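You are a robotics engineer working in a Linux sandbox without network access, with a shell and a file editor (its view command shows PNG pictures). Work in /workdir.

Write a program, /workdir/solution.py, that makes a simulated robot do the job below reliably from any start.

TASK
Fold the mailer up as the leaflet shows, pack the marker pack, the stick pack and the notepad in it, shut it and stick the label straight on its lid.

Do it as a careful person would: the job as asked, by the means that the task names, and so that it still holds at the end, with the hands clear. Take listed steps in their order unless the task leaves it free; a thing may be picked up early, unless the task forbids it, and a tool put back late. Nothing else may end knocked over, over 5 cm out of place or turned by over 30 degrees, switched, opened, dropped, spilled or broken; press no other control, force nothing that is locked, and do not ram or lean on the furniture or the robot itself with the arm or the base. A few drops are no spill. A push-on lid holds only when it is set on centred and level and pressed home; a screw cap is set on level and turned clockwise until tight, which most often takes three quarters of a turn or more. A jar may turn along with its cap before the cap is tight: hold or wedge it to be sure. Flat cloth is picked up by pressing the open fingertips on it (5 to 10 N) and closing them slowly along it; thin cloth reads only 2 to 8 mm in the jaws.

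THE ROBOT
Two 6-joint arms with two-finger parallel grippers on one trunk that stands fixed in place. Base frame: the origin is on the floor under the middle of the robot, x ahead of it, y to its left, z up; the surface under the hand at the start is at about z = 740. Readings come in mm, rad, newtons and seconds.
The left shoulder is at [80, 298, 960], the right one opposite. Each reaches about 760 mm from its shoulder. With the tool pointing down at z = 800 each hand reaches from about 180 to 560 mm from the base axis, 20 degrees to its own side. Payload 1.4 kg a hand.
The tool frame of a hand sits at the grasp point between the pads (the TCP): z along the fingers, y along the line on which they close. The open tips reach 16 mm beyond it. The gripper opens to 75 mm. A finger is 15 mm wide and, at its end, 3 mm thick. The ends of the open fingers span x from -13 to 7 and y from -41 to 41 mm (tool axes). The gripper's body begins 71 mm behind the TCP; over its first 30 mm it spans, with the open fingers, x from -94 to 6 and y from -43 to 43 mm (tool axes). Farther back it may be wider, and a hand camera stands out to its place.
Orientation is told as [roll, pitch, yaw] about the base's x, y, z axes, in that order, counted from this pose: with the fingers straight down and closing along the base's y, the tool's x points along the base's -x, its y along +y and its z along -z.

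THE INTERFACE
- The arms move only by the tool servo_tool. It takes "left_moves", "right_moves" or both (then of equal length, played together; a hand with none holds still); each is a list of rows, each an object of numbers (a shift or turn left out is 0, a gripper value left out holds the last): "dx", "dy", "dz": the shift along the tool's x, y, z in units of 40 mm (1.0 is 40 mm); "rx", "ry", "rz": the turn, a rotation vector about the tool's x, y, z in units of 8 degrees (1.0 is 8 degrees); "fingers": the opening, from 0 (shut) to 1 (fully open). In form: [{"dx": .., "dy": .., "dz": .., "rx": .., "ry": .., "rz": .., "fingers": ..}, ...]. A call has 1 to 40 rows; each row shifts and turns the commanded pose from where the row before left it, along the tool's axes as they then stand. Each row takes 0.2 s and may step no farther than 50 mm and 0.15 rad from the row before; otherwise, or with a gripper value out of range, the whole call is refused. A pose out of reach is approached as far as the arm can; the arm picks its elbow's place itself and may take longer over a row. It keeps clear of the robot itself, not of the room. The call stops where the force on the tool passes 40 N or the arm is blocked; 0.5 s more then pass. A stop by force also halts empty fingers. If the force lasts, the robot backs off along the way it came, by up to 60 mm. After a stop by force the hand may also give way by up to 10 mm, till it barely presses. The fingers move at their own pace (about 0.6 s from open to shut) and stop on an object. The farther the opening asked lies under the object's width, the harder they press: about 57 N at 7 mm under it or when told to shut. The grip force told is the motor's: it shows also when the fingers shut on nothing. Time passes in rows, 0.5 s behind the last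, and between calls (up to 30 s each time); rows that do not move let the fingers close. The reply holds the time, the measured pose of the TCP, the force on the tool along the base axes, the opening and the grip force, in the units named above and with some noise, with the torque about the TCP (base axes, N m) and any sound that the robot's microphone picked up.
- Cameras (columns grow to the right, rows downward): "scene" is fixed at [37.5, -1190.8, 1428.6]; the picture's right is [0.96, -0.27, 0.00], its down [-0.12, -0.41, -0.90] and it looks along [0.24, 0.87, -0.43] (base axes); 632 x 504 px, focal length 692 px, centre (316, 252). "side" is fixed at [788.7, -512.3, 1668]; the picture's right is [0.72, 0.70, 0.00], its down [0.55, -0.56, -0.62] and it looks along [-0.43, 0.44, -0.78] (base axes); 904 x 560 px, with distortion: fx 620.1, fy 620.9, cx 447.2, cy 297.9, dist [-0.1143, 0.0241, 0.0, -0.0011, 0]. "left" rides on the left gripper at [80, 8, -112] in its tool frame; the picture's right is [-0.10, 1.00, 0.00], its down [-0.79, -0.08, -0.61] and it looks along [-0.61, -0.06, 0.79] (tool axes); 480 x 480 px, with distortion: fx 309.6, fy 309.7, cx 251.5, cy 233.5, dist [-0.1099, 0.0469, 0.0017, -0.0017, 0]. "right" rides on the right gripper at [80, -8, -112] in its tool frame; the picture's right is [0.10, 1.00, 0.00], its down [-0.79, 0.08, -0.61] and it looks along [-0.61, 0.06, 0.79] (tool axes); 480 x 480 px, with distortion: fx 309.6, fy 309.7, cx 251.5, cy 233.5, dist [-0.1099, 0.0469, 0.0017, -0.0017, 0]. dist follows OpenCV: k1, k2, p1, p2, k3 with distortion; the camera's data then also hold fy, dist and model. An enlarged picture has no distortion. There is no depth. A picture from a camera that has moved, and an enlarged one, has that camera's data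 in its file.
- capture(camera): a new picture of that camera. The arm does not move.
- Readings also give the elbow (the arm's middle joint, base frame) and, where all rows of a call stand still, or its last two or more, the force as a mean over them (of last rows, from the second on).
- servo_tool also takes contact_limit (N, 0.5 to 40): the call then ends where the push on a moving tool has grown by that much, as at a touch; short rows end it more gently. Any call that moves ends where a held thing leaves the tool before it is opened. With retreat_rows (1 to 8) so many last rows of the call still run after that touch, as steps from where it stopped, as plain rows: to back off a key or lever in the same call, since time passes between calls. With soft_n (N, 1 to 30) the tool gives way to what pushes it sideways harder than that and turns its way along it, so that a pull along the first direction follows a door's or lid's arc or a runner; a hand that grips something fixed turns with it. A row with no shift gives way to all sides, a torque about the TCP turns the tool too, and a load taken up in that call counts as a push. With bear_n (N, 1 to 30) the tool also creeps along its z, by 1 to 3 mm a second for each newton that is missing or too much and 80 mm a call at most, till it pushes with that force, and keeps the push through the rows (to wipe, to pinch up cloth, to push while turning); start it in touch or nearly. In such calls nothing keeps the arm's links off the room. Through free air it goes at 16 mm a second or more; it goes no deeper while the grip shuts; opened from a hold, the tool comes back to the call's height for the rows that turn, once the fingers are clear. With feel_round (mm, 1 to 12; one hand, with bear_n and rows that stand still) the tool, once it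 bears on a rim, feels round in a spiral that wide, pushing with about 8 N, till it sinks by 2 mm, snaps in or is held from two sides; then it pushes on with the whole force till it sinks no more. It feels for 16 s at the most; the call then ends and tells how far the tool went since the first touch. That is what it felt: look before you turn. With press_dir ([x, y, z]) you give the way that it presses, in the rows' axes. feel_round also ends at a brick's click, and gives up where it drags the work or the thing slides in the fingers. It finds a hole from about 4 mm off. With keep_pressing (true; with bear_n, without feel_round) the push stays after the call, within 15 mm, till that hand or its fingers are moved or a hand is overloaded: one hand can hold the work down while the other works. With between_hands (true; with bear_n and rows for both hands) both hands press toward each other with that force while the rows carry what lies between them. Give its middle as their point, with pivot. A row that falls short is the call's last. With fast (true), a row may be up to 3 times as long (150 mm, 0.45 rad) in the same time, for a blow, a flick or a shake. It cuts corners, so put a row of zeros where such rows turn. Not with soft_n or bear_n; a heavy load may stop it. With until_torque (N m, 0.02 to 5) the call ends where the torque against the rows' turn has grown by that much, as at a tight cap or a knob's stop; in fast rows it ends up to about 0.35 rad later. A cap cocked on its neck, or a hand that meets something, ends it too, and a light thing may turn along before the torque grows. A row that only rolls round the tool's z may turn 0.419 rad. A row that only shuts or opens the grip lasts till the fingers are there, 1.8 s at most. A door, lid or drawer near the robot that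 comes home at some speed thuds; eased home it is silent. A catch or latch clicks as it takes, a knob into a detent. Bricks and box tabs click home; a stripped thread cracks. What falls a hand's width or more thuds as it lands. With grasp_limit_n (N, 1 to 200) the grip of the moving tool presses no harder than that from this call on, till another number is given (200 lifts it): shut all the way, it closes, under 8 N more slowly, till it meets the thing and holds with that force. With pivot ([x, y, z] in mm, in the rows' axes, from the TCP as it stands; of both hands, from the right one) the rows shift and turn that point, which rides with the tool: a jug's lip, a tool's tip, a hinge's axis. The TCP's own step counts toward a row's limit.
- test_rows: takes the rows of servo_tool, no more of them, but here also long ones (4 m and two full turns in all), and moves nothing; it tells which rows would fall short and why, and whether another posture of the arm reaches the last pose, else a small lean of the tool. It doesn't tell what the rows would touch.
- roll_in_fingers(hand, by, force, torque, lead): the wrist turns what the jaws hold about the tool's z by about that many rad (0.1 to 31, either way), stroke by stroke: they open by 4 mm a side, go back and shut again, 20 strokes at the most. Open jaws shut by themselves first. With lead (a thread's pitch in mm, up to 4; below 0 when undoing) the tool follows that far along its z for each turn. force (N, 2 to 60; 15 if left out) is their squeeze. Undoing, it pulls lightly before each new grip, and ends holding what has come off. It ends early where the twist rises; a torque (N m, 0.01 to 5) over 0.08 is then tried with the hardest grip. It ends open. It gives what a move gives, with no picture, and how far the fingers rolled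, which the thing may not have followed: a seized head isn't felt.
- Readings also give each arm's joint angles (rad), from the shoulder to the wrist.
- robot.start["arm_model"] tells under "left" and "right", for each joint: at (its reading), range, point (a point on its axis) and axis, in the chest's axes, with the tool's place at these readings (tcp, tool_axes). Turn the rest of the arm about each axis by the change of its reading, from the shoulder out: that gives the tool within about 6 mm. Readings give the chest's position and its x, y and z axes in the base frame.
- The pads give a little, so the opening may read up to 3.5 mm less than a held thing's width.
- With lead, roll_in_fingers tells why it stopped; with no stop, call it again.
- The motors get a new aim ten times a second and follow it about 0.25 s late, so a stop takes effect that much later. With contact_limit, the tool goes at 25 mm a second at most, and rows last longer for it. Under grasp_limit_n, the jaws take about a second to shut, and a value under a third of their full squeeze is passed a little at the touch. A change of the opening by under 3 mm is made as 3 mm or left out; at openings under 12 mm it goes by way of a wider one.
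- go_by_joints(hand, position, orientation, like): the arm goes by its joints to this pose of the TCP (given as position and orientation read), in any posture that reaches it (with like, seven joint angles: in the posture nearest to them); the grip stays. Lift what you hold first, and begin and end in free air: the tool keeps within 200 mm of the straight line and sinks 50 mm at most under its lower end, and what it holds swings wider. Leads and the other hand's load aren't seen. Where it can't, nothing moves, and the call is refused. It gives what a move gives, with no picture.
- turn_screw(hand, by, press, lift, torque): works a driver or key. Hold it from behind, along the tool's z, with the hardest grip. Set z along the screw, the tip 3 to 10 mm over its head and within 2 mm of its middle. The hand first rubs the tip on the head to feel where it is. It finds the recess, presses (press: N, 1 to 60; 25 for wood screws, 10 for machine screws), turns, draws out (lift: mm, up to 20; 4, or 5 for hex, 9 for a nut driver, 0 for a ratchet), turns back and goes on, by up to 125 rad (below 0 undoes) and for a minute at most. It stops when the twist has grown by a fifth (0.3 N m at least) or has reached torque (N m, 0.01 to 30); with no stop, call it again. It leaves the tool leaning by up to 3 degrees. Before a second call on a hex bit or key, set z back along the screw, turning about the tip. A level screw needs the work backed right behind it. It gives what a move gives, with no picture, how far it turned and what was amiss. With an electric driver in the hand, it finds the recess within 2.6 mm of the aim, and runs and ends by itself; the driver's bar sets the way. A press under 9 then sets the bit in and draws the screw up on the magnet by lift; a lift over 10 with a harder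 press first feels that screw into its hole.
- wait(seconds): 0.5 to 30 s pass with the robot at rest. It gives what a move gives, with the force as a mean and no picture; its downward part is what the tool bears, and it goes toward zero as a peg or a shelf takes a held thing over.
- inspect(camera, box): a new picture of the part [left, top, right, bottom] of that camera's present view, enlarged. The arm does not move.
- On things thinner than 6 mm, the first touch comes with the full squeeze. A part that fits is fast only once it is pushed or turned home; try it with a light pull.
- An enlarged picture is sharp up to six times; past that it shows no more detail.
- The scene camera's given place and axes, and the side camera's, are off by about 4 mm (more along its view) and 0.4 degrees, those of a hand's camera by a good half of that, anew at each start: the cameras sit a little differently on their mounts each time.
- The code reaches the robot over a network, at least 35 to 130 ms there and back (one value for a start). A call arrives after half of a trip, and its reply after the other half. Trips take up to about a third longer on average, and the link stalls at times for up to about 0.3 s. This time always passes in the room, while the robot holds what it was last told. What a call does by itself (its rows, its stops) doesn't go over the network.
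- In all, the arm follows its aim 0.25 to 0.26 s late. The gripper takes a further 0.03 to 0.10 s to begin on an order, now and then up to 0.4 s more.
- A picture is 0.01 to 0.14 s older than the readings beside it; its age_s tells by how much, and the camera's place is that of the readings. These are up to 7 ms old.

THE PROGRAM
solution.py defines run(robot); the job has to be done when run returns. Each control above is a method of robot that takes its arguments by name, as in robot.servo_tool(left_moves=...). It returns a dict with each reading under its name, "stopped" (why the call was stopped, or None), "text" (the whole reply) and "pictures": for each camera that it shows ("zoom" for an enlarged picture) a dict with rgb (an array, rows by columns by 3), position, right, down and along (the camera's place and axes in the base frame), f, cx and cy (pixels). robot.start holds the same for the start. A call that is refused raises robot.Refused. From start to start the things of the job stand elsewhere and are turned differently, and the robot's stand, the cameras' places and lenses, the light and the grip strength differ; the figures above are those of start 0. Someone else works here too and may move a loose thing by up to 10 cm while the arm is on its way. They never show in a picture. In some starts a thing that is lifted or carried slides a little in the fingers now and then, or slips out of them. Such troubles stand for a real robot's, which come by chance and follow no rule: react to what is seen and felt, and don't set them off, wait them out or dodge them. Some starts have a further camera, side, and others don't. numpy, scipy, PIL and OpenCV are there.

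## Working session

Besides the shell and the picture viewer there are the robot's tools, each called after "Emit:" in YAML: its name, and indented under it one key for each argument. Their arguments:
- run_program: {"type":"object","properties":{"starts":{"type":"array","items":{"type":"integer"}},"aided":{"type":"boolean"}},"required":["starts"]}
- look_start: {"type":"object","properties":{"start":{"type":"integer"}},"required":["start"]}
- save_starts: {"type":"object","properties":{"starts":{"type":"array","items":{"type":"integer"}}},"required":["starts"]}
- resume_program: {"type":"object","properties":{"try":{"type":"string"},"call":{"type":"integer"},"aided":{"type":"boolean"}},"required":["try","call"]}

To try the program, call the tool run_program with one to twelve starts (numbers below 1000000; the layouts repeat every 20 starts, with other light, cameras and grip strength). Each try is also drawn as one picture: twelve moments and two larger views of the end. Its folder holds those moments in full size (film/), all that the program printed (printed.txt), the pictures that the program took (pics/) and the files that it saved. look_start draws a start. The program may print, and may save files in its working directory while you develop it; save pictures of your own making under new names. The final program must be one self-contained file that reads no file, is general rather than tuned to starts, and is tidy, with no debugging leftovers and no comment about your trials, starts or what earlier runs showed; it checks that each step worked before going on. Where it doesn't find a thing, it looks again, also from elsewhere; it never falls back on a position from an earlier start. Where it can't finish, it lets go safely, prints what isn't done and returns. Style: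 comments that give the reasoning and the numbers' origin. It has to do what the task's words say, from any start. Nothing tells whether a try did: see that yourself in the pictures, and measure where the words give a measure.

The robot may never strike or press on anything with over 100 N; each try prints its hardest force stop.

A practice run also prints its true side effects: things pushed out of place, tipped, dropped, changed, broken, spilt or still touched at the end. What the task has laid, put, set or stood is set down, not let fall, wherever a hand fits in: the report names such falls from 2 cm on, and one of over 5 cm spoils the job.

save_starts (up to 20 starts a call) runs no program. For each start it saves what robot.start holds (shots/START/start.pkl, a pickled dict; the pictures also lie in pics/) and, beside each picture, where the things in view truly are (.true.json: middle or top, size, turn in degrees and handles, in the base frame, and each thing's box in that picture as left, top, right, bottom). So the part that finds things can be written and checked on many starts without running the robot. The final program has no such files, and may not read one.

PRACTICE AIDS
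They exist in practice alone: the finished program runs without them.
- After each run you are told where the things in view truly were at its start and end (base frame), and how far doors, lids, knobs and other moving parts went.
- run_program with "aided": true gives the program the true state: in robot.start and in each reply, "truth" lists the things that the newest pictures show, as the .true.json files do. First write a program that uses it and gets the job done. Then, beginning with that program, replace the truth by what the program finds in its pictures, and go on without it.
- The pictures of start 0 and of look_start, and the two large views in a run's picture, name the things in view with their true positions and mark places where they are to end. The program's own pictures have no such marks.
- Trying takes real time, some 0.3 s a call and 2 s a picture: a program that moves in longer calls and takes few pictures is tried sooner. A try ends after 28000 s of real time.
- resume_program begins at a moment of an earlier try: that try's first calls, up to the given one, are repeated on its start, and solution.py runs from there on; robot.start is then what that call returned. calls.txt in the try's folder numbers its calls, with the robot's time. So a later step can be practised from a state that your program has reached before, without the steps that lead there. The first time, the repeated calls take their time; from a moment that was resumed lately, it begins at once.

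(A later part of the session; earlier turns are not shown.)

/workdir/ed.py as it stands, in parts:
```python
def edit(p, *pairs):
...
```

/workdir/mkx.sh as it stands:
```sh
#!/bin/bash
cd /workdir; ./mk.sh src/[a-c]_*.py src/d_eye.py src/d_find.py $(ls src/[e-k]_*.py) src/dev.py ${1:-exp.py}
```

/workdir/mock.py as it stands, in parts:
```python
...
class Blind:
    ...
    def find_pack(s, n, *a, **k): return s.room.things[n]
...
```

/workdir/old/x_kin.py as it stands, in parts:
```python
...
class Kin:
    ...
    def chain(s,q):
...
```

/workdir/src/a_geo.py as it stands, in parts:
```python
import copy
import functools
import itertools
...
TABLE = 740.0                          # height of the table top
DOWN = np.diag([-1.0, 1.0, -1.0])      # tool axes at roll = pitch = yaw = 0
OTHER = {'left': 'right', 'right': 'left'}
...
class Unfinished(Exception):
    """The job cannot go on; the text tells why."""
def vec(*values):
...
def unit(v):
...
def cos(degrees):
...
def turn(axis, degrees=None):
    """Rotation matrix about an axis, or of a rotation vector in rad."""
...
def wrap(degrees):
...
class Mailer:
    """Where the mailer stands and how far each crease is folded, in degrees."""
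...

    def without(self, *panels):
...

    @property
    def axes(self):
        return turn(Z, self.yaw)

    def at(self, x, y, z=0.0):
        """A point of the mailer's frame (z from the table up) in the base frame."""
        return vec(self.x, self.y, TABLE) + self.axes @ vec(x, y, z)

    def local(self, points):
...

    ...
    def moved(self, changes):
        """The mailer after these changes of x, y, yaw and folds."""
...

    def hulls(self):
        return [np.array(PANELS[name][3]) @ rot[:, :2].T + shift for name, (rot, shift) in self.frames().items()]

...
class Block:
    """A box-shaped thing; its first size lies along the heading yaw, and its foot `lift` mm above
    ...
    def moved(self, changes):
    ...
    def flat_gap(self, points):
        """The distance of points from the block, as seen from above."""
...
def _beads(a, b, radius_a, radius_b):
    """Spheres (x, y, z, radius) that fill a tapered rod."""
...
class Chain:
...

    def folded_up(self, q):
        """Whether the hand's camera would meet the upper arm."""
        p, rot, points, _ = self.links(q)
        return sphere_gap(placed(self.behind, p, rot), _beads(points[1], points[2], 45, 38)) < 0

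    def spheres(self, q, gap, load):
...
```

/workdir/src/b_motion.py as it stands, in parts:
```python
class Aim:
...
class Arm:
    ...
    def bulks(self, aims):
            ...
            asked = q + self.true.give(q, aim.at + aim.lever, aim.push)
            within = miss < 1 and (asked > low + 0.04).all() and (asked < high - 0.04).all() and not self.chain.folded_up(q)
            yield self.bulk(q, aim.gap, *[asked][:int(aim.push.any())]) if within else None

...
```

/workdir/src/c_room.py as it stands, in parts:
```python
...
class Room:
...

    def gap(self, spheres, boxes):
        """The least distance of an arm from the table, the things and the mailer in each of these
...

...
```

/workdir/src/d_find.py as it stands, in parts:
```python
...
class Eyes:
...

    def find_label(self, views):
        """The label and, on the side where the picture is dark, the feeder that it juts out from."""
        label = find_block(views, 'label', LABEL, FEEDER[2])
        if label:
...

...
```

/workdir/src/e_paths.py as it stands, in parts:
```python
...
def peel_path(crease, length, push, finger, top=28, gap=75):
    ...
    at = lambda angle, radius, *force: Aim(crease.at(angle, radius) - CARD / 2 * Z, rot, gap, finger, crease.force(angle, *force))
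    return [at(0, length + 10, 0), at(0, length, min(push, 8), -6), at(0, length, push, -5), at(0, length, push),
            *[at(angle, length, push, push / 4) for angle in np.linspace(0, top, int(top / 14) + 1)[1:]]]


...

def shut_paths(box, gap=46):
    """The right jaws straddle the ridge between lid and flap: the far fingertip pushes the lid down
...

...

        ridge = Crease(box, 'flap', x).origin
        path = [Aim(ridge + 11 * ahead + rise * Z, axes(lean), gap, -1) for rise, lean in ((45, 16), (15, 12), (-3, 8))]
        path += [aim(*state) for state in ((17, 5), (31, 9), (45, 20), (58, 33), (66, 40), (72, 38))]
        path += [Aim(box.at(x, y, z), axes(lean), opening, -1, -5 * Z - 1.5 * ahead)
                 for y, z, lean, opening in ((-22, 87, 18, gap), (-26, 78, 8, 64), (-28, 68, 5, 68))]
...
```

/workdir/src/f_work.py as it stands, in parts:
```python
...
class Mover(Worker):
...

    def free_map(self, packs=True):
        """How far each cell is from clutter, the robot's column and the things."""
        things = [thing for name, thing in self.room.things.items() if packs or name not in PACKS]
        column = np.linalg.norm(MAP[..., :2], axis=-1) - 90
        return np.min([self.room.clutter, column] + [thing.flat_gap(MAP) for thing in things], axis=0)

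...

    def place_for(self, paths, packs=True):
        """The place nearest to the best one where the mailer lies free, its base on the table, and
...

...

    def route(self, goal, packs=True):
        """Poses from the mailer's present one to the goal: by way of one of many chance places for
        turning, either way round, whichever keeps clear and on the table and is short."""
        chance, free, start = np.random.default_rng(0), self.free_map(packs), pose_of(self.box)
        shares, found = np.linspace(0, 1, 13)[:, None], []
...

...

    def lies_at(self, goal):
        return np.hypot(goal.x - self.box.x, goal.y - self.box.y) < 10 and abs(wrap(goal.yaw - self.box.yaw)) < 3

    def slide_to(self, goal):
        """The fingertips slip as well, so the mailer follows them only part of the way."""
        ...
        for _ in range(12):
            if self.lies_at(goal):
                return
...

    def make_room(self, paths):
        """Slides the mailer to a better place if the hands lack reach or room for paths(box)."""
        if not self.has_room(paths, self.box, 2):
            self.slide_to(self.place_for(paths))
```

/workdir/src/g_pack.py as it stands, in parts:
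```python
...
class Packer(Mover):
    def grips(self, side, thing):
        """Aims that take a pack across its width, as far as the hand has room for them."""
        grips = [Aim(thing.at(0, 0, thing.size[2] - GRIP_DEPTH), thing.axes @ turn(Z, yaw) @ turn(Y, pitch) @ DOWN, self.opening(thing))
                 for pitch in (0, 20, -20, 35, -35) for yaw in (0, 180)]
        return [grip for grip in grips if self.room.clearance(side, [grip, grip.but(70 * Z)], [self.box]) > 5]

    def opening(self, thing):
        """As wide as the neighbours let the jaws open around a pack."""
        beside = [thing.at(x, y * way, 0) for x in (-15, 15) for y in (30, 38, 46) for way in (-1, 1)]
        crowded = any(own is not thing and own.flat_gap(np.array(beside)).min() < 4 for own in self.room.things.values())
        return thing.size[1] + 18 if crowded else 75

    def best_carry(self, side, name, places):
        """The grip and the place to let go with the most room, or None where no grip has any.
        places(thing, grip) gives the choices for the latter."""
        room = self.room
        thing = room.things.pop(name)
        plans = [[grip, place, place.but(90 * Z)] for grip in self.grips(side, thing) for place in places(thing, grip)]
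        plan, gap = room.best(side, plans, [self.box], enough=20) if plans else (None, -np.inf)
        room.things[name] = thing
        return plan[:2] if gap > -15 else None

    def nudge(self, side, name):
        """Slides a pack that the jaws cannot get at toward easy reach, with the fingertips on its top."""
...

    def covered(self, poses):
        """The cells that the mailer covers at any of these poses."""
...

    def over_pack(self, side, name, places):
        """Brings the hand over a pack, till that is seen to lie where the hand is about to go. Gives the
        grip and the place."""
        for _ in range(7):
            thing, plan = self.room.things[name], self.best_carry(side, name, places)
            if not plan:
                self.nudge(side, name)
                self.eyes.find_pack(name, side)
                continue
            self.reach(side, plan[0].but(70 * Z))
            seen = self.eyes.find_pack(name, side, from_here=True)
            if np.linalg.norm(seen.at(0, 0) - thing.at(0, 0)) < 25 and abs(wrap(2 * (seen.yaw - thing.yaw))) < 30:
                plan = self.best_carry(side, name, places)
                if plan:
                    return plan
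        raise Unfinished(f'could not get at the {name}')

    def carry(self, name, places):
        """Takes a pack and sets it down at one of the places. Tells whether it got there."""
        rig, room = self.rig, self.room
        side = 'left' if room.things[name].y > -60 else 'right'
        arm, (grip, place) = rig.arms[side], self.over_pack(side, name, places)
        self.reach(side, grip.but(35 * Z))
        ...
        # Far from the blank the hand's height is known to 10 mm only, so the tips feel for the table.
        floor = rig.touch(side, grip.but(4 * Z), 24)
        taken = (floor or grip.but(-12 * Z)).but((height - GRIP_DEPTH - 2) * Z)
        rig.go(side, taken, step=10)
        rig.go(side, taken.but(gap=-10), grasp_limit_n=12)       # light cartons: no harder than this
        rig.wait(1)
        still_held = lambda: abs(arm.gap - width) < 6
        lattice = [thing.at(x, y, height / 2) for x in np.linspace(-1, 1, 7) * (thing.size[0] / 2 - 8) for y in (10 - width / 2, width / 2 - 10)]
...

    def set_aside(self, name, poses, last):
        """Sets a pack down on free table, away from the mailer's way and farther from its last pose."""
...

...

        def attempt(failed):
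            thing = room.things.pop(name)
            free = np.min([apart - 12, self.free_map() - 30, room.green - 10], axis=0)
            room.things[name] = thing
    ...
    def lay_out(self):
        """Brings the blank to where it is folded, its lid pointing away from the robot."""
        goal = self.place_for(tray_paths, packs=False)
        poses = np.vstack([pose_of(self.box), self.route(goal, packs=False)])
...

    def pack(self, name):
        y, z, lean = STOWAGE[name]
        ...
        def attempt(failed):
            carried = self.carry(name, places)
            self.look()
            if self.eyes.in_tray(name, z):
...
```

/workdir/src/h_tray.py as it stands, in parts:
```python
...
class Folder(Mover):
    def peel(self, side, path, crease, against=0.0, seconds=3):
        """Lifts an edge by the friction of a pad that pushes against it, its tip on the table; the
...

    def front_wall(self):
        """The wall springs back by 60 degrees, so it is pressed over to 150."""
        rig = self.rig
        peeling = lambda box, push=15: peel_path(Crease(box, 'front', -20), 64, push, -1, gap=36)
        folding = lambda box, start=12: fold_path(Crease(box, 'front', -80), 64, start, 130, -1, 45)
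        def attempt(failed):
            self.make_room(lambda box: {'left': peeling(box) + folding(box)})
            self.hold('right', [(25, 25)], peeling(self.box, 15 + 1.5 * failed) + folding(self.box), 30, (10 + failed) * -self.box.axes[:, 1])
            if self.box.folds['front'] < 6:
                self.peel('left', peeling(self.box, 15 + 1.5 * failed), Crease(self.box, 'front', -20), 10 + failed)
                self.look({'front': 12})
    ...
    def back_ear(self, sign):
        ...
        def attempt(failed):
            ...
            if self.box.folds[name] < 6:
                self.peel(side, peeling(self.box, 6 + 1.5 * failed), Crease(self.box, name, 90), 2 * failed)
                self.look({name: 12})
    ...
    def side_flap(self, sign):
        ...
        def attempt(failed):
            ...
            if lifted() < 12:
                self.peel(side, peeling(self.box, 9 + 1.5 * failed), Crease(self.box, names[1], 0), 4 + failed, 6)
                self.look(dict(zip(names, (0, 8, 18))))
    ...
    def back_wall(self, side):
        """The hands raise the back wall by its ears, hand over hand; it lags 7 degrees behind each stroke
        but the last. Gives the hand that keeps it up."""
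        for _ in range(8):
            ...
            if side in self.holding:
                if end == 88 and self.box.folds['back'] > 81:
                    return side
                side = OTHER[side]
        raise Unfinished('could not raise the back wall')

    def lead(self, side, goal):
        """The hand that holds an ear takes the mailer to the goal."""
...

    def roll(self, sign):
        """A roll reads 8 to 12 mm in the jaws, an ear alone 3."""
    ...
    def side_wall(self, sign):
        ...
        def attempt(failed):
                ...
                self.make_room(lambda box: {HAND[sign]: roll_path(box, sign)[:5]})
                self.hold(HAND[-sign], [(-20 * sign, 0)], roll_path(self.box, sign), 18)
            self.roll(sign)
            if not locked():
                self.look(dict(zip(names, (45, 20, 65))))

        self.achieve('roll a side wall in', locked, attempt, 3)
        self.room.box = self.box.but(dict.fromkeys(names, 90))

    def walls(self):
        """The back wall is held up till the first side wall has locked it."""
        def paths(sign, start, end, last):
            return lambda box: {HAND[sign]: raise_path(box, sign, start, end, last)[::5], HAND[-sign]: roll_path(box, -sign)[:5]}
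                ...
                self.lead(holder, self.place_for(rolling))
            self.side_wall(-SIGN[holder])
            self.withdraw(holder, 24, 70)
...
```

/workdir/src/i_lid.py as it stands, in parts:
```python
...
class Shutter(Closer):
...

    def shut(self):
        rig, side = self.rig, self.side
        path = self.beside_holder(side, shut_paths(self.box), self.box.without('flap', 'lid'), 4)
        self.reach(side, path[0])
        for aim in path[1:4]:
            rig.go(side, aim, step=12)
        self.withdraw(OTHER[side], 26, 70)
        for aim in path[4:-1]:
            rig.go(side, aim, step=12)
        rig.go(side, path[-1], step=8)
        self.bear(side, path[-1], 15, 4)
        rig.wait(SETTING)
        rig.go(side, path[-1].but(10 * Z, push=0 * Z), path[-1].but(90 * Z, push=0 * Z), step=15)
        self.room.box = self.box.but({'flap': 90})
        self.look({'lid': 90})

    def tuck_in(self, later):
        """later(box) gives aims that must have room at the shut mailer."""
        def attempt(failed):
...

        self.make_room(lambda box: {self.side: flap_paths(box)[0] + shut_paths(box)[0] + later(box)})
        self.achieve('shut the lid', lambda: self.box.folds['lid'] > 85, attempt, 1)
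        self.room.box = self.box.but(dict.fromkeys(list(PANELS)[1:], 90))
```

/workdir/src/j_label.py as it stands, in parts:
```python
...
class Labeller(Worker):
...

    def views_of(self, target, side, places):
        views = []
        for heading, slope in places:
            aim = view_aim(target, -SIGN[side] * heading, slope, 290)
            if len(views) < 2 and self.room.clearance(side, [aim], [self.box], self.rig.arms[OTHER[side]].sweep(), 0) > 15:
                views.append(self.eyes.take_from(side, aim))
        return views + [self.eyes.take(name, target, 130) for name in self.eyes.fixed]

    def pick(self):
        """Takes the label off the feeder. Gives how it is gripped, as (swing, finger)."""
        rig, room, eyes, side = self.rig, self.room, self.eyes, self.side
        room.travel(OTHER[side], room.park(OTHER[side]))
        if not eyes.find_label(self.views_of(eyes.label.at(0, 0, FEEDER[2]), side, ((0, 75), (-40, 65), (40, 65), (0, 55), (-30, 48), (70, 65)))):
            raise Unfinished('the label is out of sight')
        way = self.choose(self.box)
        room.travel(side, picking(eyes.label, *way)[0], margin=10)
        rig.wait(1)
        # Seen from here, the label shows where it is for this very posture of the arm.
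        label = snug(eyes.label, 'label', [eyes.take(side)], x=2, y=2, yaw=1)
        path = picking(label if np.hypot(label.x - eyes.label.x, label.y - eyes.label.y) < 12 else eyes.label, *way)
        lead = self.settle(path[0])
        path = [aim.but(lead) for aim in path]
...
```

View /workdir/v/a.png

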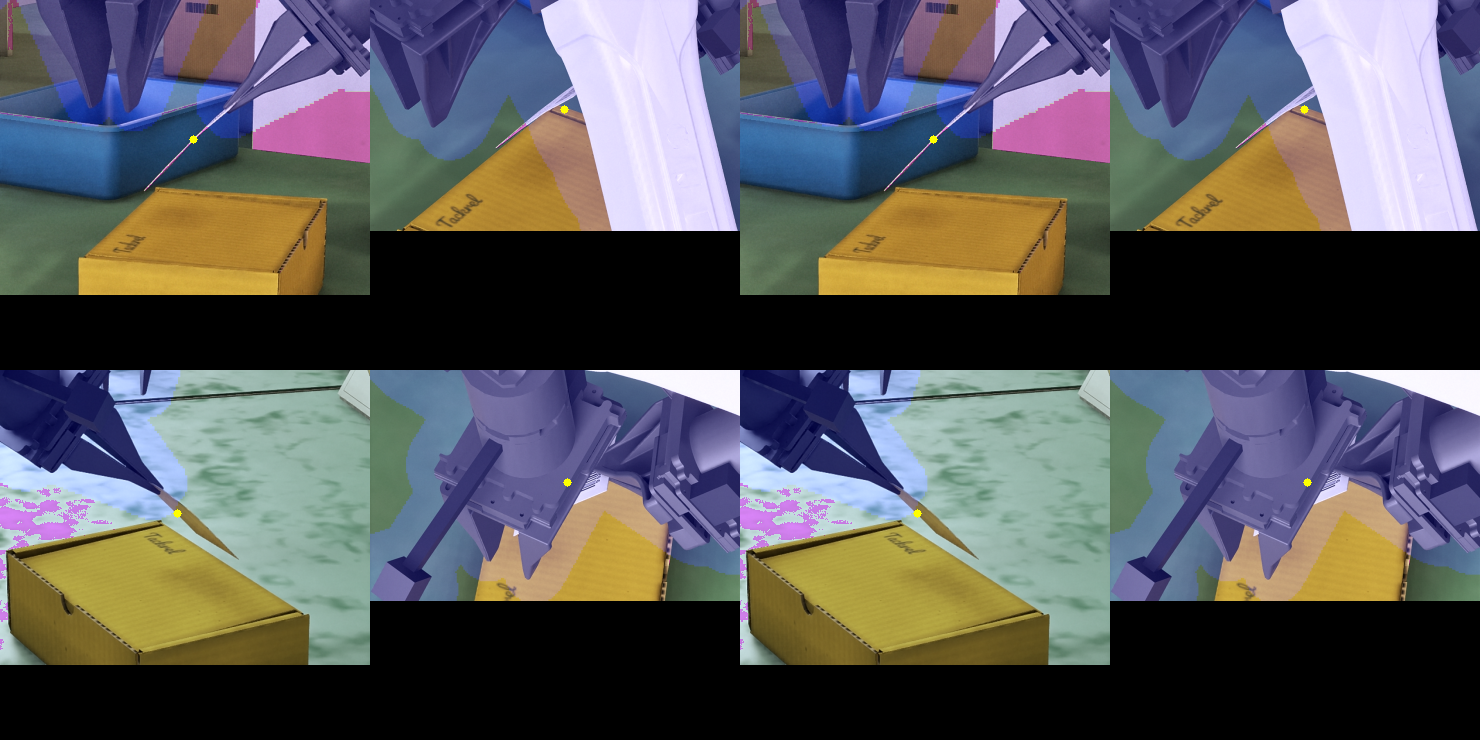

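```bash
cd /workdir
cat ed.py; cat > k7.py <<'E'
exec(open('ed.py').read())
edit('b_motion.py', """            within = miss < 1 and (asked > low + 0.04).all() and (asked < high - 0.04).all() and not self.chain.folded_up(q)
""", """            within = miss < 1 and (asked > low + 0.04).all() and (asked < high - 0.04).all() and self.chain.handy(q)
""")
edit('a_geo.py', '''    def folded_up(self, q):
        """Whether the hand's camera would meet the upper arm."""
        p, rot, points, _ = self.links(q)
        return sphere_gap(placed(self.behind, p, rot), _beads(points[1], points[2], 45, 38)) < 0
''', '''    def handy(self, q):
        """Whether the arm is neither folded up so far that its camera meets the upper arm, nor near full
        stretch (the elbow at 14 degrees), where it locks and reads forces wrongly."""
        p, rot, points, _ = self.links(q)
        return q[2] > np.radians(30) and sphere_gap(placed(self.behind, p, rot), _beads(points[1], points[2], 45, 38)) > 0
''')
edit('e_paths.py', """    return [at(0, length + 10, 0), at(0, length, min(push, 8), -6), at(0, length, push, -5), at(0, length, push),
            *[at(angle, length, push, push / 4) for angle in np.linspace(0, top, int(top / 14) + 1)[1:]]]
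""", """    return [at(0, length + 10, 0), at(0, length, min(push, 8), -6), at(0, length, push, -5),
            *[at(angle, length, push, min(push / 4, 0.3 * angle)) for angle in (3, 6, 9, *np.linspace(12, top, int(top / 14)))]]
""", "def shut_paths(box, gap=46):", "def shut_paths(box, more=0, gap=46):",
"""    front wall. Once the flap is in, the near finger swings out and the far one goes on alone.\"\"\"""",
"""    front wall. The tips stick on the card, so the flap turns in further by as many degrees as the
    tool leans `more`. Once the flap is in, the near finger swings out and the far one goes on alone.\"\"\"""",
"""        path += [aim(*state) for state in ((17, 5), (31, 9), (45, 20), (58, 33), (66, 40), (72, 38))]
""", """        path += [aim(lid, lean + more * (lid > 40)) for lid, lean in ((17, 5), (31, 11), (45, 27), (57, 41), (66, 46), (72, 41))]
""")
between('h_tray.py', "    def peel(self", "    def front_wall(self", '''    def peel(self, side, path, crease, twists=(0, 4, -4), seconds=3):
        """Lifts an edge by the friction of a pad that pushes against it, its tip on the table; the
        hand that holds the blank pushes back. Where the edge overhangs, the tip goes lower. In the
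        first degrees the edge may slip under the tip, which then shoots forward: the hand tries
        again with the next twist, so that another part of the pad takes the edge."""
        rig, arm, holder = self.rig, self.rig.arms[side], OTHER[side]
        held = self.holding[holder]
        braced = held.but(push=held.push + max(0, -path[2].push @ crease.out - 5) * crease.out)
        for twist in twists:
            aims, overshoots = [aim.but(rot=turn(Z, twist) @ aim.rot) for aim in path], []
            self.reach(side, aims[0].but(20 * Z))
            floor = rig.touch(side, aims[0].but(5 * Z), force=7) or aims[0].but(-6 * Z)
            aims = [aim.but(floor.at - path[0].at) for aim in aims]
            rig.go(side, aims[1], step=8)
            for aim in aims[2:7]:
                rig.move({side: aim, holder: braced}, step=10)
                overshoots.append((aim.at - arm.here(aim.finger).at) @ crease.out)
                slipped = overshoots[-1] > min(20, overshoots[0] + 7)
                if slipped:
                    break
            else:
                rig.go(side, *aims[7:], step=10)
                rig.wait(seconds)
            clear = arm.aim.but(12 * crease.out, push=0 * Z)
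            away = clear.but(at=path[0].at + 12 * crease.out + max(12, 0.6 * (clear.at[2] - TABLE)) * Z)
            rig.move({side: [clear, away], holder: held}, step=20)
            if not slipped:
                return

''')
edit('h_tray.py', "push=15: peel_path(Crease(box, 'front', -20), 64, push, -1, gap=36)", "push=15: peel_path(Crease(box, 'front', -32), 64, push, -1, gap=36)",
"""            self.hold('right', [(25, 25)], peeling(self.box, 15 + 1.5 * failed) + folding(self.box), 30, (10 + failed) * -self.box.axes[:, 1])
""", """            path = peeling(self.box, 15 + failed)
            self.hold('right', [(10, 25), (25, 25)], path + folding(self.box), 30, (10 + failed) * -self.box.axes[:, 1])
""", "self.peel('left', peeling(self.box, 15 + 1.5 * failed), Crease(self.box, 'front', -20), 10 + failed)", "self.peel('left', path, Crease(self.box, 'front', 0), (4, 8, 0, -4))",
"Crease(self.box, name, 90), 2 * failed)", "Crease(self.box, name, 90))", "Crease(self.box, names[1], 0), 4 + failed, 6)", "Crease(self.box, names[1], 0), seconds=6)")
# walls
edit('h_tray.py', '''        but the last. Gives the hand that keeps it up."""''', '''        but the last. Gives the hand that keeps it up, with room for the other one to roll."""''',
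"""                if end == 88 and self.box.folds['back'] > 81:
                    return side
""", """                if end == 88 and self.box.folds['back'] > 81 and self.can_roll(-SIGN[side]):
                    return side
                if end == 88 and not any(map(self.can_roll, HAND)):
                    raise Unfinished('the mailer has slid to where its sides cannot be rolled')
""")
between('h_tray.py', "    def lead(self", "    def roll(self", '''    def can_roll(self, sign):
        return self.room.clearance(HAND[sign], roll_path(self.box, sign)[:5]) > -2

''')
edit('h_tray.py', """                self.hold(HAND[-sign], [(-20 * sign, 0)], roll_path(self.box, sign), 18)
            self.roll(sign)
            if not locked():
                self.look(dict(zip(names, (45, 20, 65))))
""", """                self.hold(HAND[-sign], [(-20 * sign, 0)], roll_path(self.box, sign), 18)
            self.roll(sign)
            if not locked():
                self.look(dict(zip(names, (60, 15, 60))) | {'back': self.box.folds['back']})
                if self.box.folds['back'] < 78 or not self.can_roll(sign):
                    raise Unfinished('the mailer has slipped in the hand that holds it')
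""")
between('h_tray.py', "        def paths(sign, start, end, last):", "            self.side_wall(-SIGN[holder])", '''        def paths(sign):
            return lambda box: {HAND[sign]: raise_path(box, sign, 0, 32, 42)[::5],
                                HAND[-sign]: roll_path(box, -sign)[:5] + raise_path(box, -sign, 25, 62)[::5]}

        if max(self.room.tabs.values()) < 2:
            sign = next((sign for sign in (1, -1) if self.room_for(paths(sign), self.box) > 2), 1)
            self.make_room(paths(sign))
            holder = self.back_wall(HAND[sign])
''')
# places
between('f_work.py', "    def place_for(self", "    def route(self", '''    def place_for(self, paths, packs=True, most=800):
        """The place near to the best one where the mailer lies free, its base on the table, and the
        hands have 12 mm of room for paths(box). All is reckoned as a cost in mm of distance, and lack
        of room costs `most` at worst. No fingertip finds a footing where the table ends just
        before the front wall's edge."""
        room, free = self.room, self.free_map(packs)
        poses = self.best_place + np.array(list(itertools.product(range(-75, 46, 10), range(-75, 241, 15), range(-35, 29, 7))))
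        cost = np.linalg.norm((poses - self.best_place) * (2, 1, 5), axis=1) + 0.6 * np.maximum(35 - on_map(free, self.tracks(poses)).min(1), 0) ** 2
        cost += 20 * np.maximum(room.edge + 80 + 100 * abs(cos(poses[:, 2])) - poses[:, 0], 0)
        if self.box.folds['front'] < 30:
            cost += 100 * (abs(poses[:, 0] - 129 - room.edge - 5) < 20)
        things, best = room.things, (cost.min() + most, cost.argmin())
        room.things = {name: thing for name, thing in things.items() if packs or name not in PACKS}
        for index in np.argsort(cost):
            if cost[index] < best[0]:
                gap = self.room_for(paths, Mailer(*poses[index], self.box.folds), 12 - np.sqrt((best[0] - cost[index]) / 2))
                best = min(best, (cost[index] + 2 * max(12 - gap, 0) ** 2, index))
        room.things = things
        return Mailer(*poses[best[1]], self.box.folds)

    def room_for(self, paths, box, floor=0):
        """The hands' least room on paths(box); the count ends early once it is under the floor."""
        least = np.inf
        for side, aims in paths(box).items():
            if least > floor:
                least = min(least, self.room.clearance(side, aims, floor=floor))
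        return least

''')
edit('f_work.py', '''    def lies_at(self, goal):
        return np.hypot(goal.x - self.box.x, goal.y - self.box.y) < 10 and abs(wrap(goal.yaw - self.box.yaw)) < 3

    def slide_to(self, goal):''', '''    def lies_at(self, goal, within):
        return np.hypot(goal.x - self.box.x, goal.y - self.box.y) < within and abs(wrap(goal.yaw - self.box.yaw)) < 0.3 * within

    def slide_to(self, goal, within=10):''', "            if self.lies_at(goal):", "            if self.lies_at(goal, within):",
"""        if not self.has_room(paths, self.box, 2):
            self.slide_to(self.place_for(paths))
""", """        for within in (10, 6):
            if self.room_for(paths, self.box) < 2:
                self.slide_to(self.place_for(paths), within)
""")
edit('i_lid.py', "    def slide_to(self, goal):", "    def slide_to(self, goal, within=10):", "            if self.lies_at(goal):", "            if self.lies_at(goal, within):")
edit('g_pack.py', "self.place_for(tray_paths, packs=False)", "self.place_for(tray_paths, packs=False, most=120)")
between('i_lid.py', "    def shut(self):", "        rig.go(side, path[-1], step=8)", '''    def shut(self):
        """A flap that lands on the front wall keeps the hand 18 mm too high. The lid is then let up
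        again, and brought down with the flap turned in further."""
        rig, side = self.rig, self.side
        paths = [self.beside_holder(side, shut_paths(self.box, more), self.box.without('flap', 'lid'), 4) for more in (0, 6, 12)]
        self.reach(side, paths[0][0])
        for aim in paths[0][1:4]:
            rig.go(side, aim, step=12)
        self.withdraw(OTHER[side], 26, 70)
        for path in paths:
            for aim in path[4:9]:
                rig.go(side, aim, step=12)
            if rig.arms[side].here(-1).at[2] < path[8].at[2] + 10:
                break
            rig.go(side, *path[7:3:-1], step=12)
        for aim in path[9:-1]:
            rig.go(side, aim, step=12)
''')
E
python3 k7.py; grep -n 'has_room\|folded_up' src/*.py
```

```text
def edit(p, *pairs):
    p='/workdir/src/'+p; s=open(p).read()
    for a,b in zip(pairs[::2],pairs[1::2]):
        assert s.count(a)==1,(p,s.count(a),a)
        s=s.replace(a,b)
    open(p,'w').write(s)
def between(p,a,b,new):
    p='/workdir/src/'+p; s=open(p).read(); i=s.index(a); k=s.index(b,i) if b else len(s); open(p,'w').write(s[:i]+new+s[k:])
```

```bash
cd /workdir && cat > k7.py <<'E'
exec(open('ed.py').read())
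between('e_paths.py', "        ridge = Crease(box, 'flap', x).origin", "        path += [Aim(box.at(x, y, z), axes(lean)", '''        ridge, lids = Crease(box, 'flap', x), np.maximum((17, 31, 45, 57, 66, 72), box.folds['lid'] + 15)
        leans = np.interp(lids, (17, 31, 45, 57, 66, 72), (5, 11, 27 + more, 41 + more, 46 + more, 41 + more))
        path = [Aim(ridge.at(0, rise) - 11 * ridge.up, axes(leans[0] + lean), gap, -1) for rise, lean in ((45, 11), (15, 7), (-3, 3))]
        path += list(map(aim, lids, leans))
''')
between('i_lid.py', "            rig.go(side, *path[7:3:-1], step=12)", "        for aim in path[9:-1]:", '''            rig.go(side, *path[7:3:-1], step=12)
        else:
            self.withdraw(side, 60, 70)
            return self.look({'lid': 25, 'flap': 65})
''')
edit('i_lid.py', """        self.make_room(lambda box: {self.side: flap_paths(box)[0] + shut_paths(box)[0] + later(box)})
        self.achieve('shut the lid', lambda: self.box.folds['lid'] > 85, attempt, 1)
""", """        self.achieve('shut the lid', lambda: self.box.folds['lid'] > 85, attempt, 3)
""", """        def attempt(failed):
            if self.clamp(self.side, flap_paths(self.box), self.box):
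""", """        def paths(box):
            upright = box.but({'lid': 0, 'flap': 0})
            return {self.side: flap_paths(upright)[0] + shut_paths(upright)[0] + later(box)}

        def attempt(failed):
            self.make_room(paths)
            if self.clamp(self.side, (flap_paths if self.box.folds['flap'] < 45 else shut_paths)(self.box), self.box.without('flap', 'lid')):
""")
edit('a_geo.py', '''    def hulls(self):
        return [np.array([self.at(*corner, self.lift + z)''', '''    @property
    def rim(self):
        """Points all round the block's foot."""
        return rim(tuple(map(tuple, self.outline)))[0] @ self.axes.T + self.at(0, 0)

    def hulls(self):
        return [np.array([self.at(*corner, self.lift + z)''')
between('g_pack.py', "    def grips(self", "    def best_carry(self", '''    def grips(self, side, thing):
        """Aims that take a pack across its width, as far as the hand has room for them. The jaws open as
        wide as they can with their tips 8 mm from the neighbours."""
        tips = lambda gap: np.array([thing.at(x, y * gap / 2) for x in (-12, 0, 12) for y in (-1, 1)])
        gaps = [gap for gap in np.linspace(75, thing.size[1] + 16, 4) if all(own.flat_gap(tips(gap)).min() > 8 for own in self.room.things.values())]
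        grips = [Aim(thing.at(0, 0, thing.size[2] - GRIP_DEPTH), thing.axes @ turn(Z, yaw) @ turn(Y, pitch) @ DOWN, gap)
                 for gap in gaps[:1] for pitch in (0, 20, -20, 35, -35) for yaw in (0, 180)]
        return [grip for grip in grips if self.room.clearance(side, [grip, grip.but(70 * Z)], [self.box], floor=5) > 5]

''')
between('g_pack.py', "    def nudge(self", "    def covered(self", '''    def shift_for(self, side, thing):
        """The shortest shift over free table after which the jaws can get at a pack, even if it goes
        20 mm less far or 10 mm farther; None if there is none."""
        free = np.min([self.free_map(), self.apart_from(pose_of(self.box)[None]), self.room.green], axis=0)
        inward, now = unit(vec(400 - thing.x, -330 * SIGN[side] - thing.y, 0)), on_map(free, thing.rim).min()
        slid = lambda shift: thing.moved(dict(x=shift[0], y=shift[1]))
        for far, angle in itertools.product((50, 80, 110, 140), sorted(range(-180, 180, 20), key=abs)):
            way = turn(Z, angle) @ inward
            if (all(on_map(free, thing.rim + own * way).min() >= min(15, now - 5 + own / 5) for own in range(10, far + 11, 10))
                    and all(self.grips(side, slid(own * way)) for own in (far - 20, far + 10))):
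                return far * way
        return None

    def nudge(self, side, name):
        """Slides a pack that the jaws cannot get at, with the fingertips on its top. Tells whether it
        found a way for that."""
        room = self.room
        thing = room.things.pop(name)
        top, shift = thing.at(0, 0, thing.size[2]), self.shift_for(side, thing)
        if shift is not None:
            (start, end), _ = self.fingertip(side, [[top, top + shift]], push=-5 * Z, leans=(20, 38, 52))
        room.things[name] = thing
        if shift is None:
            return False
        self.reach(side, start.but(35 * Z))
        floor = self.rig.touch(side, start.but(15 * Z), 28)
        if floor:
            self.rig.go(side, floor.but(push=-5 * Z), end.but(floor.at - start.at, push=-5 * Z + 2 * unit(shift)), step=15)
            room.things[name] = thing.moved(dict(x=shift[0], y=shift[1]))
        self.rig.go(side, self.rig.arms[side].here().but(40 * Z, gap=0), step=15)
        return True

''')
between('g_pack.py', "    def covered(self", "    def carry(self", '''    def apart_from(self, poses):
        """How far each cell is from the mailer at any of these poses."""
        mask = np.ones(MAP.shape[:2], np.uint8)
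        for pose in poses:
            for hull in Mailer(*pose, self.box.folds).hulls():
                cv2.fillConvexPoly(mask, cv2.convexHull(np.int32((hull[:, 1::-1] - MAP[0, 0, 1::-1]) / CELL + 0.5)), 0)
        return CELL * ndimage.distance_transform_edt(mask)

    def over_pack(self, side, name, places, keep_off):
        """Brings the hand over a pack, till that is seen to lie where the hand is about to go. Gives the
        grip and the place. Where the pack is hemmed in, its nearest neighbour is set aside."""
        room = self.room
        for _ in range(8):
            thing, plan = room.things[name], self.best_carry(side, name, places)
            if plan:
                self.reach(side, plan[0].but(70 * Z))
                seen = self.eyes.find_pack(name, side, from_here=True)
                if np.linalg.norm(seen.at(0, 0) - thing.at(0, 0)) < 25 and abs(wrap(2 * (seen.yaw - thing.yaw))) < 30:
                    plan = self.best_carry(side, name, places)
                    if plan:
                        return plan
                continue
            others = [other for other in PACKS if other in room.things and other != name and other not in self.waiting]
            if not self.nudge(side, name) and others:
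                self.waiting.append(name)
                self.set_aside(min(others, key=lambda other: thing.flat_gap(room.things[other].rim).min()), np.minimum(keep_off, thing.flat_gap(MAP) - 150))
                self.waiting.remove(name)
            self.eyes.find_pack(name, side)
        raise Unfinished(f'could not get at the {name}')

''')
E
python3 k7.py
```

```text
(no output)
```

```bash
cd /workdir && cat > k7.py <<'E'
exec(open('ed.py').read())
edit('a_geo.py', "import copy\n", "import contextlib\nimport copy\n")
edit('c_room.py', "    def gap(self, spheres, boxes):", '''    @contextlib.contextmanager
    def without(self, *names):
        """For planning: these things do not count as in the way."""
        things, self.things = self.things, {name: thing for name, thing in self.things.items() if name not in names}
        try:
            yield
        finally:
            self.things = things

    def gap(self, spheres, boxes):''')
edit('f_work.py', "    def free_map(self, packs=True):", "    def free_map(self):",
"        things = [thing for name, thing in self.room.things.items() if packs or name not in PACKS]\n", "",
"[thing.flat_gap(MAP) for thing in things], axis=0)", "[thing.flat_gap(MAP) for thing in self.room.things.values()], axis=0)",
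"def place_for(self, paths, packs=True, most=800):", "def place_for(self, paths, most=800):", "room, free = self.room, self.free_map(packs)", "room, free = self.room, self.free_map()",
"""        things, best = room.things, (cost.min() + most, cost.argmin())
        room.things = {name: thing for name, thing in things.items() if packs or name not in PACKS}
""", "        best = cost.min() + most, cost.argmin()\n", "        room.things = things\n", "",
"def route(self, goal, packs=True):", "def route(self, goal):", "self.free_map(packs), pose_of", "self.free_map(), pose_of")
between('g_pack.py', "    def best_carry(self", "    def shift_for(self", '''    def best_carry(self, side, name, places):
        """The grip and the place to let go with the most room, or None where no grip has any.
        places(thing, grip) gives the choices for the latter."""
        room, thing = self.room, self.room.things[name]
        with room.without(name):
            plans = [[grip, place, place.but(90 * Z)] for grip in self.grips(side, thing) for place in places(thing, grip)]
            plan, gap = room.best(side, plans, [self.box], enough=20) if plans else (None, -np.inf)
        return plan[:2] if gap > -15 else None

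''')
between('g_pack.py', "    def nudge(self", "        self.reach(side, start.but(35 * Z))", '''    def nudge(self, side, name):
        """Slides a pack that the jaws cannot get at, with the fingertips on its top."""
        room, thing = self.room, self.room.things[name]
        with room.without(name):
            top, shift = thing.at(0, 0, thing.size[2]), self.shift_for(side, thing)
            if shift is None:
                raise Unfinished(f'the {name} is hemmed in')
            (start, end), _ = self.fingertip(side, [[top, top + shift]], push=-5 * Z, leans=(20, 38, 52))
''')
edit('g_pack.py', "step=15)\n        return True\n", "step=15)\n")
between('g_pack.py', "    def over_pack(self", "    def carry(self", '''    def over_pack(self, side, name, places):
        """Brings the hand over a pack, till that is seen to lie where the hand is about to go. Gives the
        grip and the place."""
        for _ in range(7):
            thing, plan = self.room.things[name], self.best_carry(side, name, places)
            if not plan:
                self.nudge(side, name)
                self.eyes.find_pack(name, side)
                continue
            self.reach(side, plan[0].but(70 * Z))
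            seen = self.eyes.find_pack(name, side, from_here=True)
            if np.linalg.norm(seen.at(0, 0) - thing.at(0, 0)) < 25 and abs(wrap(2 * (seen.yaw - thing.yaw))) < 30:
                plan = self.best_carry(side, name, places)
                if plan:
                    return plan
        raise Unfinished(f'could not get at the {name}')

    def hand_for(self, name):
        return 'left' if self.room.things[name].y > -60 else 'right'

''')
edit('g_pack.py', "        side = 'left' if room.things[name].y > -60 else 'right'\n        arm,", "        side = self.hand_for(name)\n        arm,",
"""        floor = rig.touch(side, grip.but(4 * Z), 24)
""", """        floor = rig.touch(side, grip.but(4 * Z), 24)
        if floor and floor.at[2] > TABLE + height - 4:      # a finger stands on a pack
            rig.go(side, grip.but(70 * Z), step=20)
            room.things[name] = thing
            return False
""")
between('g_pack.py', "    def set_aside(self", "    def pack(self", '''    def set_aside(self, name, apart):
        """Sets a pack down on free table, if it lies where the map `apart` is below 0."""
        room = self.room
        for _ in range(3):
            thing = room.things[name]
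            if on_map(apart, thing.rim).min() >= 0:
                return
            with room.without(name):
                free = np.min([apart - 12, self.free_map() - 35, room.green - 10], axis=0)
            spots = [Block(x, y, yaw, thing.size) for x in range(230, 600, 20) for y in range(150, 620, 20) for yaw in range(0, 180, 30)]
            spot = min(spots, key=lambda own: 10 * max(0, -on_map(free, own.rim).min()) + np.hypot(own.x - 380, own.y - 400) / 2
                       + np.hypot(own.x - thing.x, own.y - thing.y) / 4 + abs(wrap(2 * (own.yaw - thing.yaw))) / 6)
            if self.carry(name, lambda thing, grip: [Aim(spot.at(*thing.local(grip.at)), spot.axes @ turn(Z, yaw) @ thing.axes.T @ grip.rot, grip.gap)
                                                     for yaw in (0, 180)]):
                room.things[name] = spot
            self.eyes.find_pack(name, self.hand_for(name))

    def lay_out(self):
        """Brings the blank to where it is folded, its lid pointing away from the robot. The packs have to
        keep off its way there, and farther off that place."""
        with self.room.without(*PACKS):
            goal = self.place_for(tray_paths, most=120)
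            poses = np.vstack([pose_of(self.box), self.route(goal)])
        way = poses[np.linalg.norm((poses - poses[0]) * (1, 1, 3), axis=1) > 10]
        for name in sorted(PACKS, key=lambda name: self.room.things[name].x):
            self.set_aside(name, np.minimum(self.apart_from(np.vstack([way, poses[-1]])) - 15, self.apart_from(poses[-1:]) - 55))
        self.look()
        self.slide_to(goal)

    def clear_around(self, name):
        """Sets the neighbours of a pack aside, if it can be neither gripped nor nudged."""
        room, side, thing = self.room, self.hand_for(name), self.room.things[name]
        with room.without(name):
            if self.grips(side, thing) or self.shift_for(side, thing) is not None:
                return
            others = [other for other in PACKS if other in room.things]
        for other in others:
            self.set_aside(other, np.minimum(self.apart_from(pose_of(self.box)[None]) - 55, thing.flat_gap(MAP) - 130))

''')
edit('g_pack.py', "            carried = self.carry(name, places)\n", "            self.clear_around(name)\n            carried = self.carry(name, places)\n")
# label
between('j_label.py', "    def views_of(self", "        way = self.choose(self.box)", '''    def views_of(self, target, side, places):
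        """Pictures from the first two of these (heading, slope) that a hand can take up, and from the fixed cameras."""
        views, other = [], self.rig.arms[OTHER[side]].sweep()
        for heading, slope in places:
            aims = [[view_aim(target, -SIGN[side] * heading, slope, far, roll)] for roll in (0, 30, -30) for far in (290, 340, 400)]
            if len(views) < 2:
                (aim,), space = self.room.best(side, aims, [self.box], other, enough=15, touching=0)
                views += [self.eyes.take_from(side, aim)] if space > 10 else []
        return views + [self.eyes.take(name, target, 130) for name in self.eyes.fixed]

    def on_feeder(self):
        """Looks for the label where it was, give or take what the feeder may have been moved by."""
        self.room.travel(OTHER[self.side], self.room.park(OTHER[self.side]))
        place = self.eyes.label.at(0, 0, FEEDER[2])
        views = self.views_of(place, self.side, ((0, 75), (-40, 65), (40, 65), (0, 55), (-30, 48), (70, 65)))
        return self.eyes.find_label(views, np.linalg.norm(MAP - place, axis=-1) < 160)

    def pick(self):
        """Takes the label off the feeder. Gives how it is gripped, as (swing, finger)."""
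        rig, room, eyes, side = self.rig, self.room, self.eyes, self.side
''')
edit('d_find.py', "    def find_label(self, views):", "    def find_label(self, views, within=True):", "label = find_block(views, 'label', LABEL, FEEDER[2])", "label = find_block(views, 'label', LABEL, FEEDER[2], within)")
E
python3 k7.py; grep -n 'covered\|opening(' src/*.py; cat k5.py mock.py
```

```text
src/d_find.py:87:    covered counts as much as an edge that is met, and edges are met by chance half of the time. What was
src/d_find.py:286:        room.clutter = CELL * ndimage.distance_transform_edt(~ndimage.binary_opening(clutter, np.ones((8, 8))))
exec(open('mock.py').read())
for r in ('095_start31','095_start34'):
    rig,room,eyes,m=mocked(r+'/cp_walls'); P=Packer(rig,room,eyes)
    for name in PACKS:
        m.width=PACKS[name][1]; t=room.things[name]; m.floor=lambda at: TABLE+20*(name in room.things and room.things[name].flat_gap(at)<1)
        o=P.nudge; P.nudge=lambda *a: (Packer.nudge(P,*a), print('nudged',name,I(room.things[name].at(0,0))))
        t0=time.time(); P.pack(name); print(r,name,'ok',rig.robot.n,round(time.time()-t0))
"""kinematic stand-in robot for smoke tests: follows rows, feels the table/pack heights roughly; eyes are stubs"""
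exec(open('/workdir/vis.py').read())
class Mock:
    class Refused(Exception): pass
    def __init__(s, rig, room):
        s.rig, s.room, s.start = rig, room, None; s.pose = {k: [a.reading[0].copy(), a.reading[1].copy(), a.gap] for k, a in rig.arms.items()}; s.r = dict(rig.reply); s.width = 3
    def reply(s):
        r = dict(s.r, stopped=None, text='', clock=s.r['clock'] + 1)
        for k, (p, R, g) in s.pose.items():
            a = s.rig.arms[k]; q = a.chain.solve(p, R, a.q)[0]; j = np.zeros(7); j[MOVING] = q; z = a.aim_at(q, g).at[2]
            r.update({k + '_position': p, k + '_orientation': Rotation.from_matrix(R @ DOWN).as_euler('xyz'), k + '_joint angles': j, k + '_opening': max(g, s.width), k + '_force': [0, 0, max(0, 3 * (s.floor(a.aim_at(q, g).at) - z))]})
        s.r = r; return r
    def floor(s, at): return TABLE
    def servo_tool(s, left_moves=(), right_moves=(), **kw):
        for k, rows in (('left', left_moves), ('right', right_moves)):
            for w in rows:
                p = s.pose[k]; p[0] = p[0] + p[1] @ vec(w['dx'], w['dy'], w['dz']) * 40; p[1] = p[1] @ turn(np.radians(8 * vec(w['rx'], w['ry'], w['rz']))); p[2] = 75 * w['fingers']
        return s.reply()
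    def wait(s, seconds): return s.reply()
    def go_by_joints(s, hand, position, orientation, like=None):
        s.pose[hand][:2] = vec(*position), Rotation.from_euler('xyz', orientation).as_matrix() @ DOWN; return s.reply()
class Blind:
    def __init__(s, eyes): s.room, s.label, s.fixed = eyes.room, eyes.label, []
    def track(s, e): s.room.box = s.room.box.but(e)
    def find_pack(s, n, *a, **k): return s.room.things[n]
    seek_pack = find_pack
    def in_tray(s, *a): return True
def mocked(path):
    rig, room, eyes, spy = fetch(path); m = Mock(rig, room); spy.robot = m; spy.Refused = m.Refused; spy.box = room.box
    for k, a in rig.arms.items(): m.pose[k][:2] = a.told[0].copy(), a.told[1].copy()
    rig.verbose = False
    return rig, room, Blind(eyes), m
```

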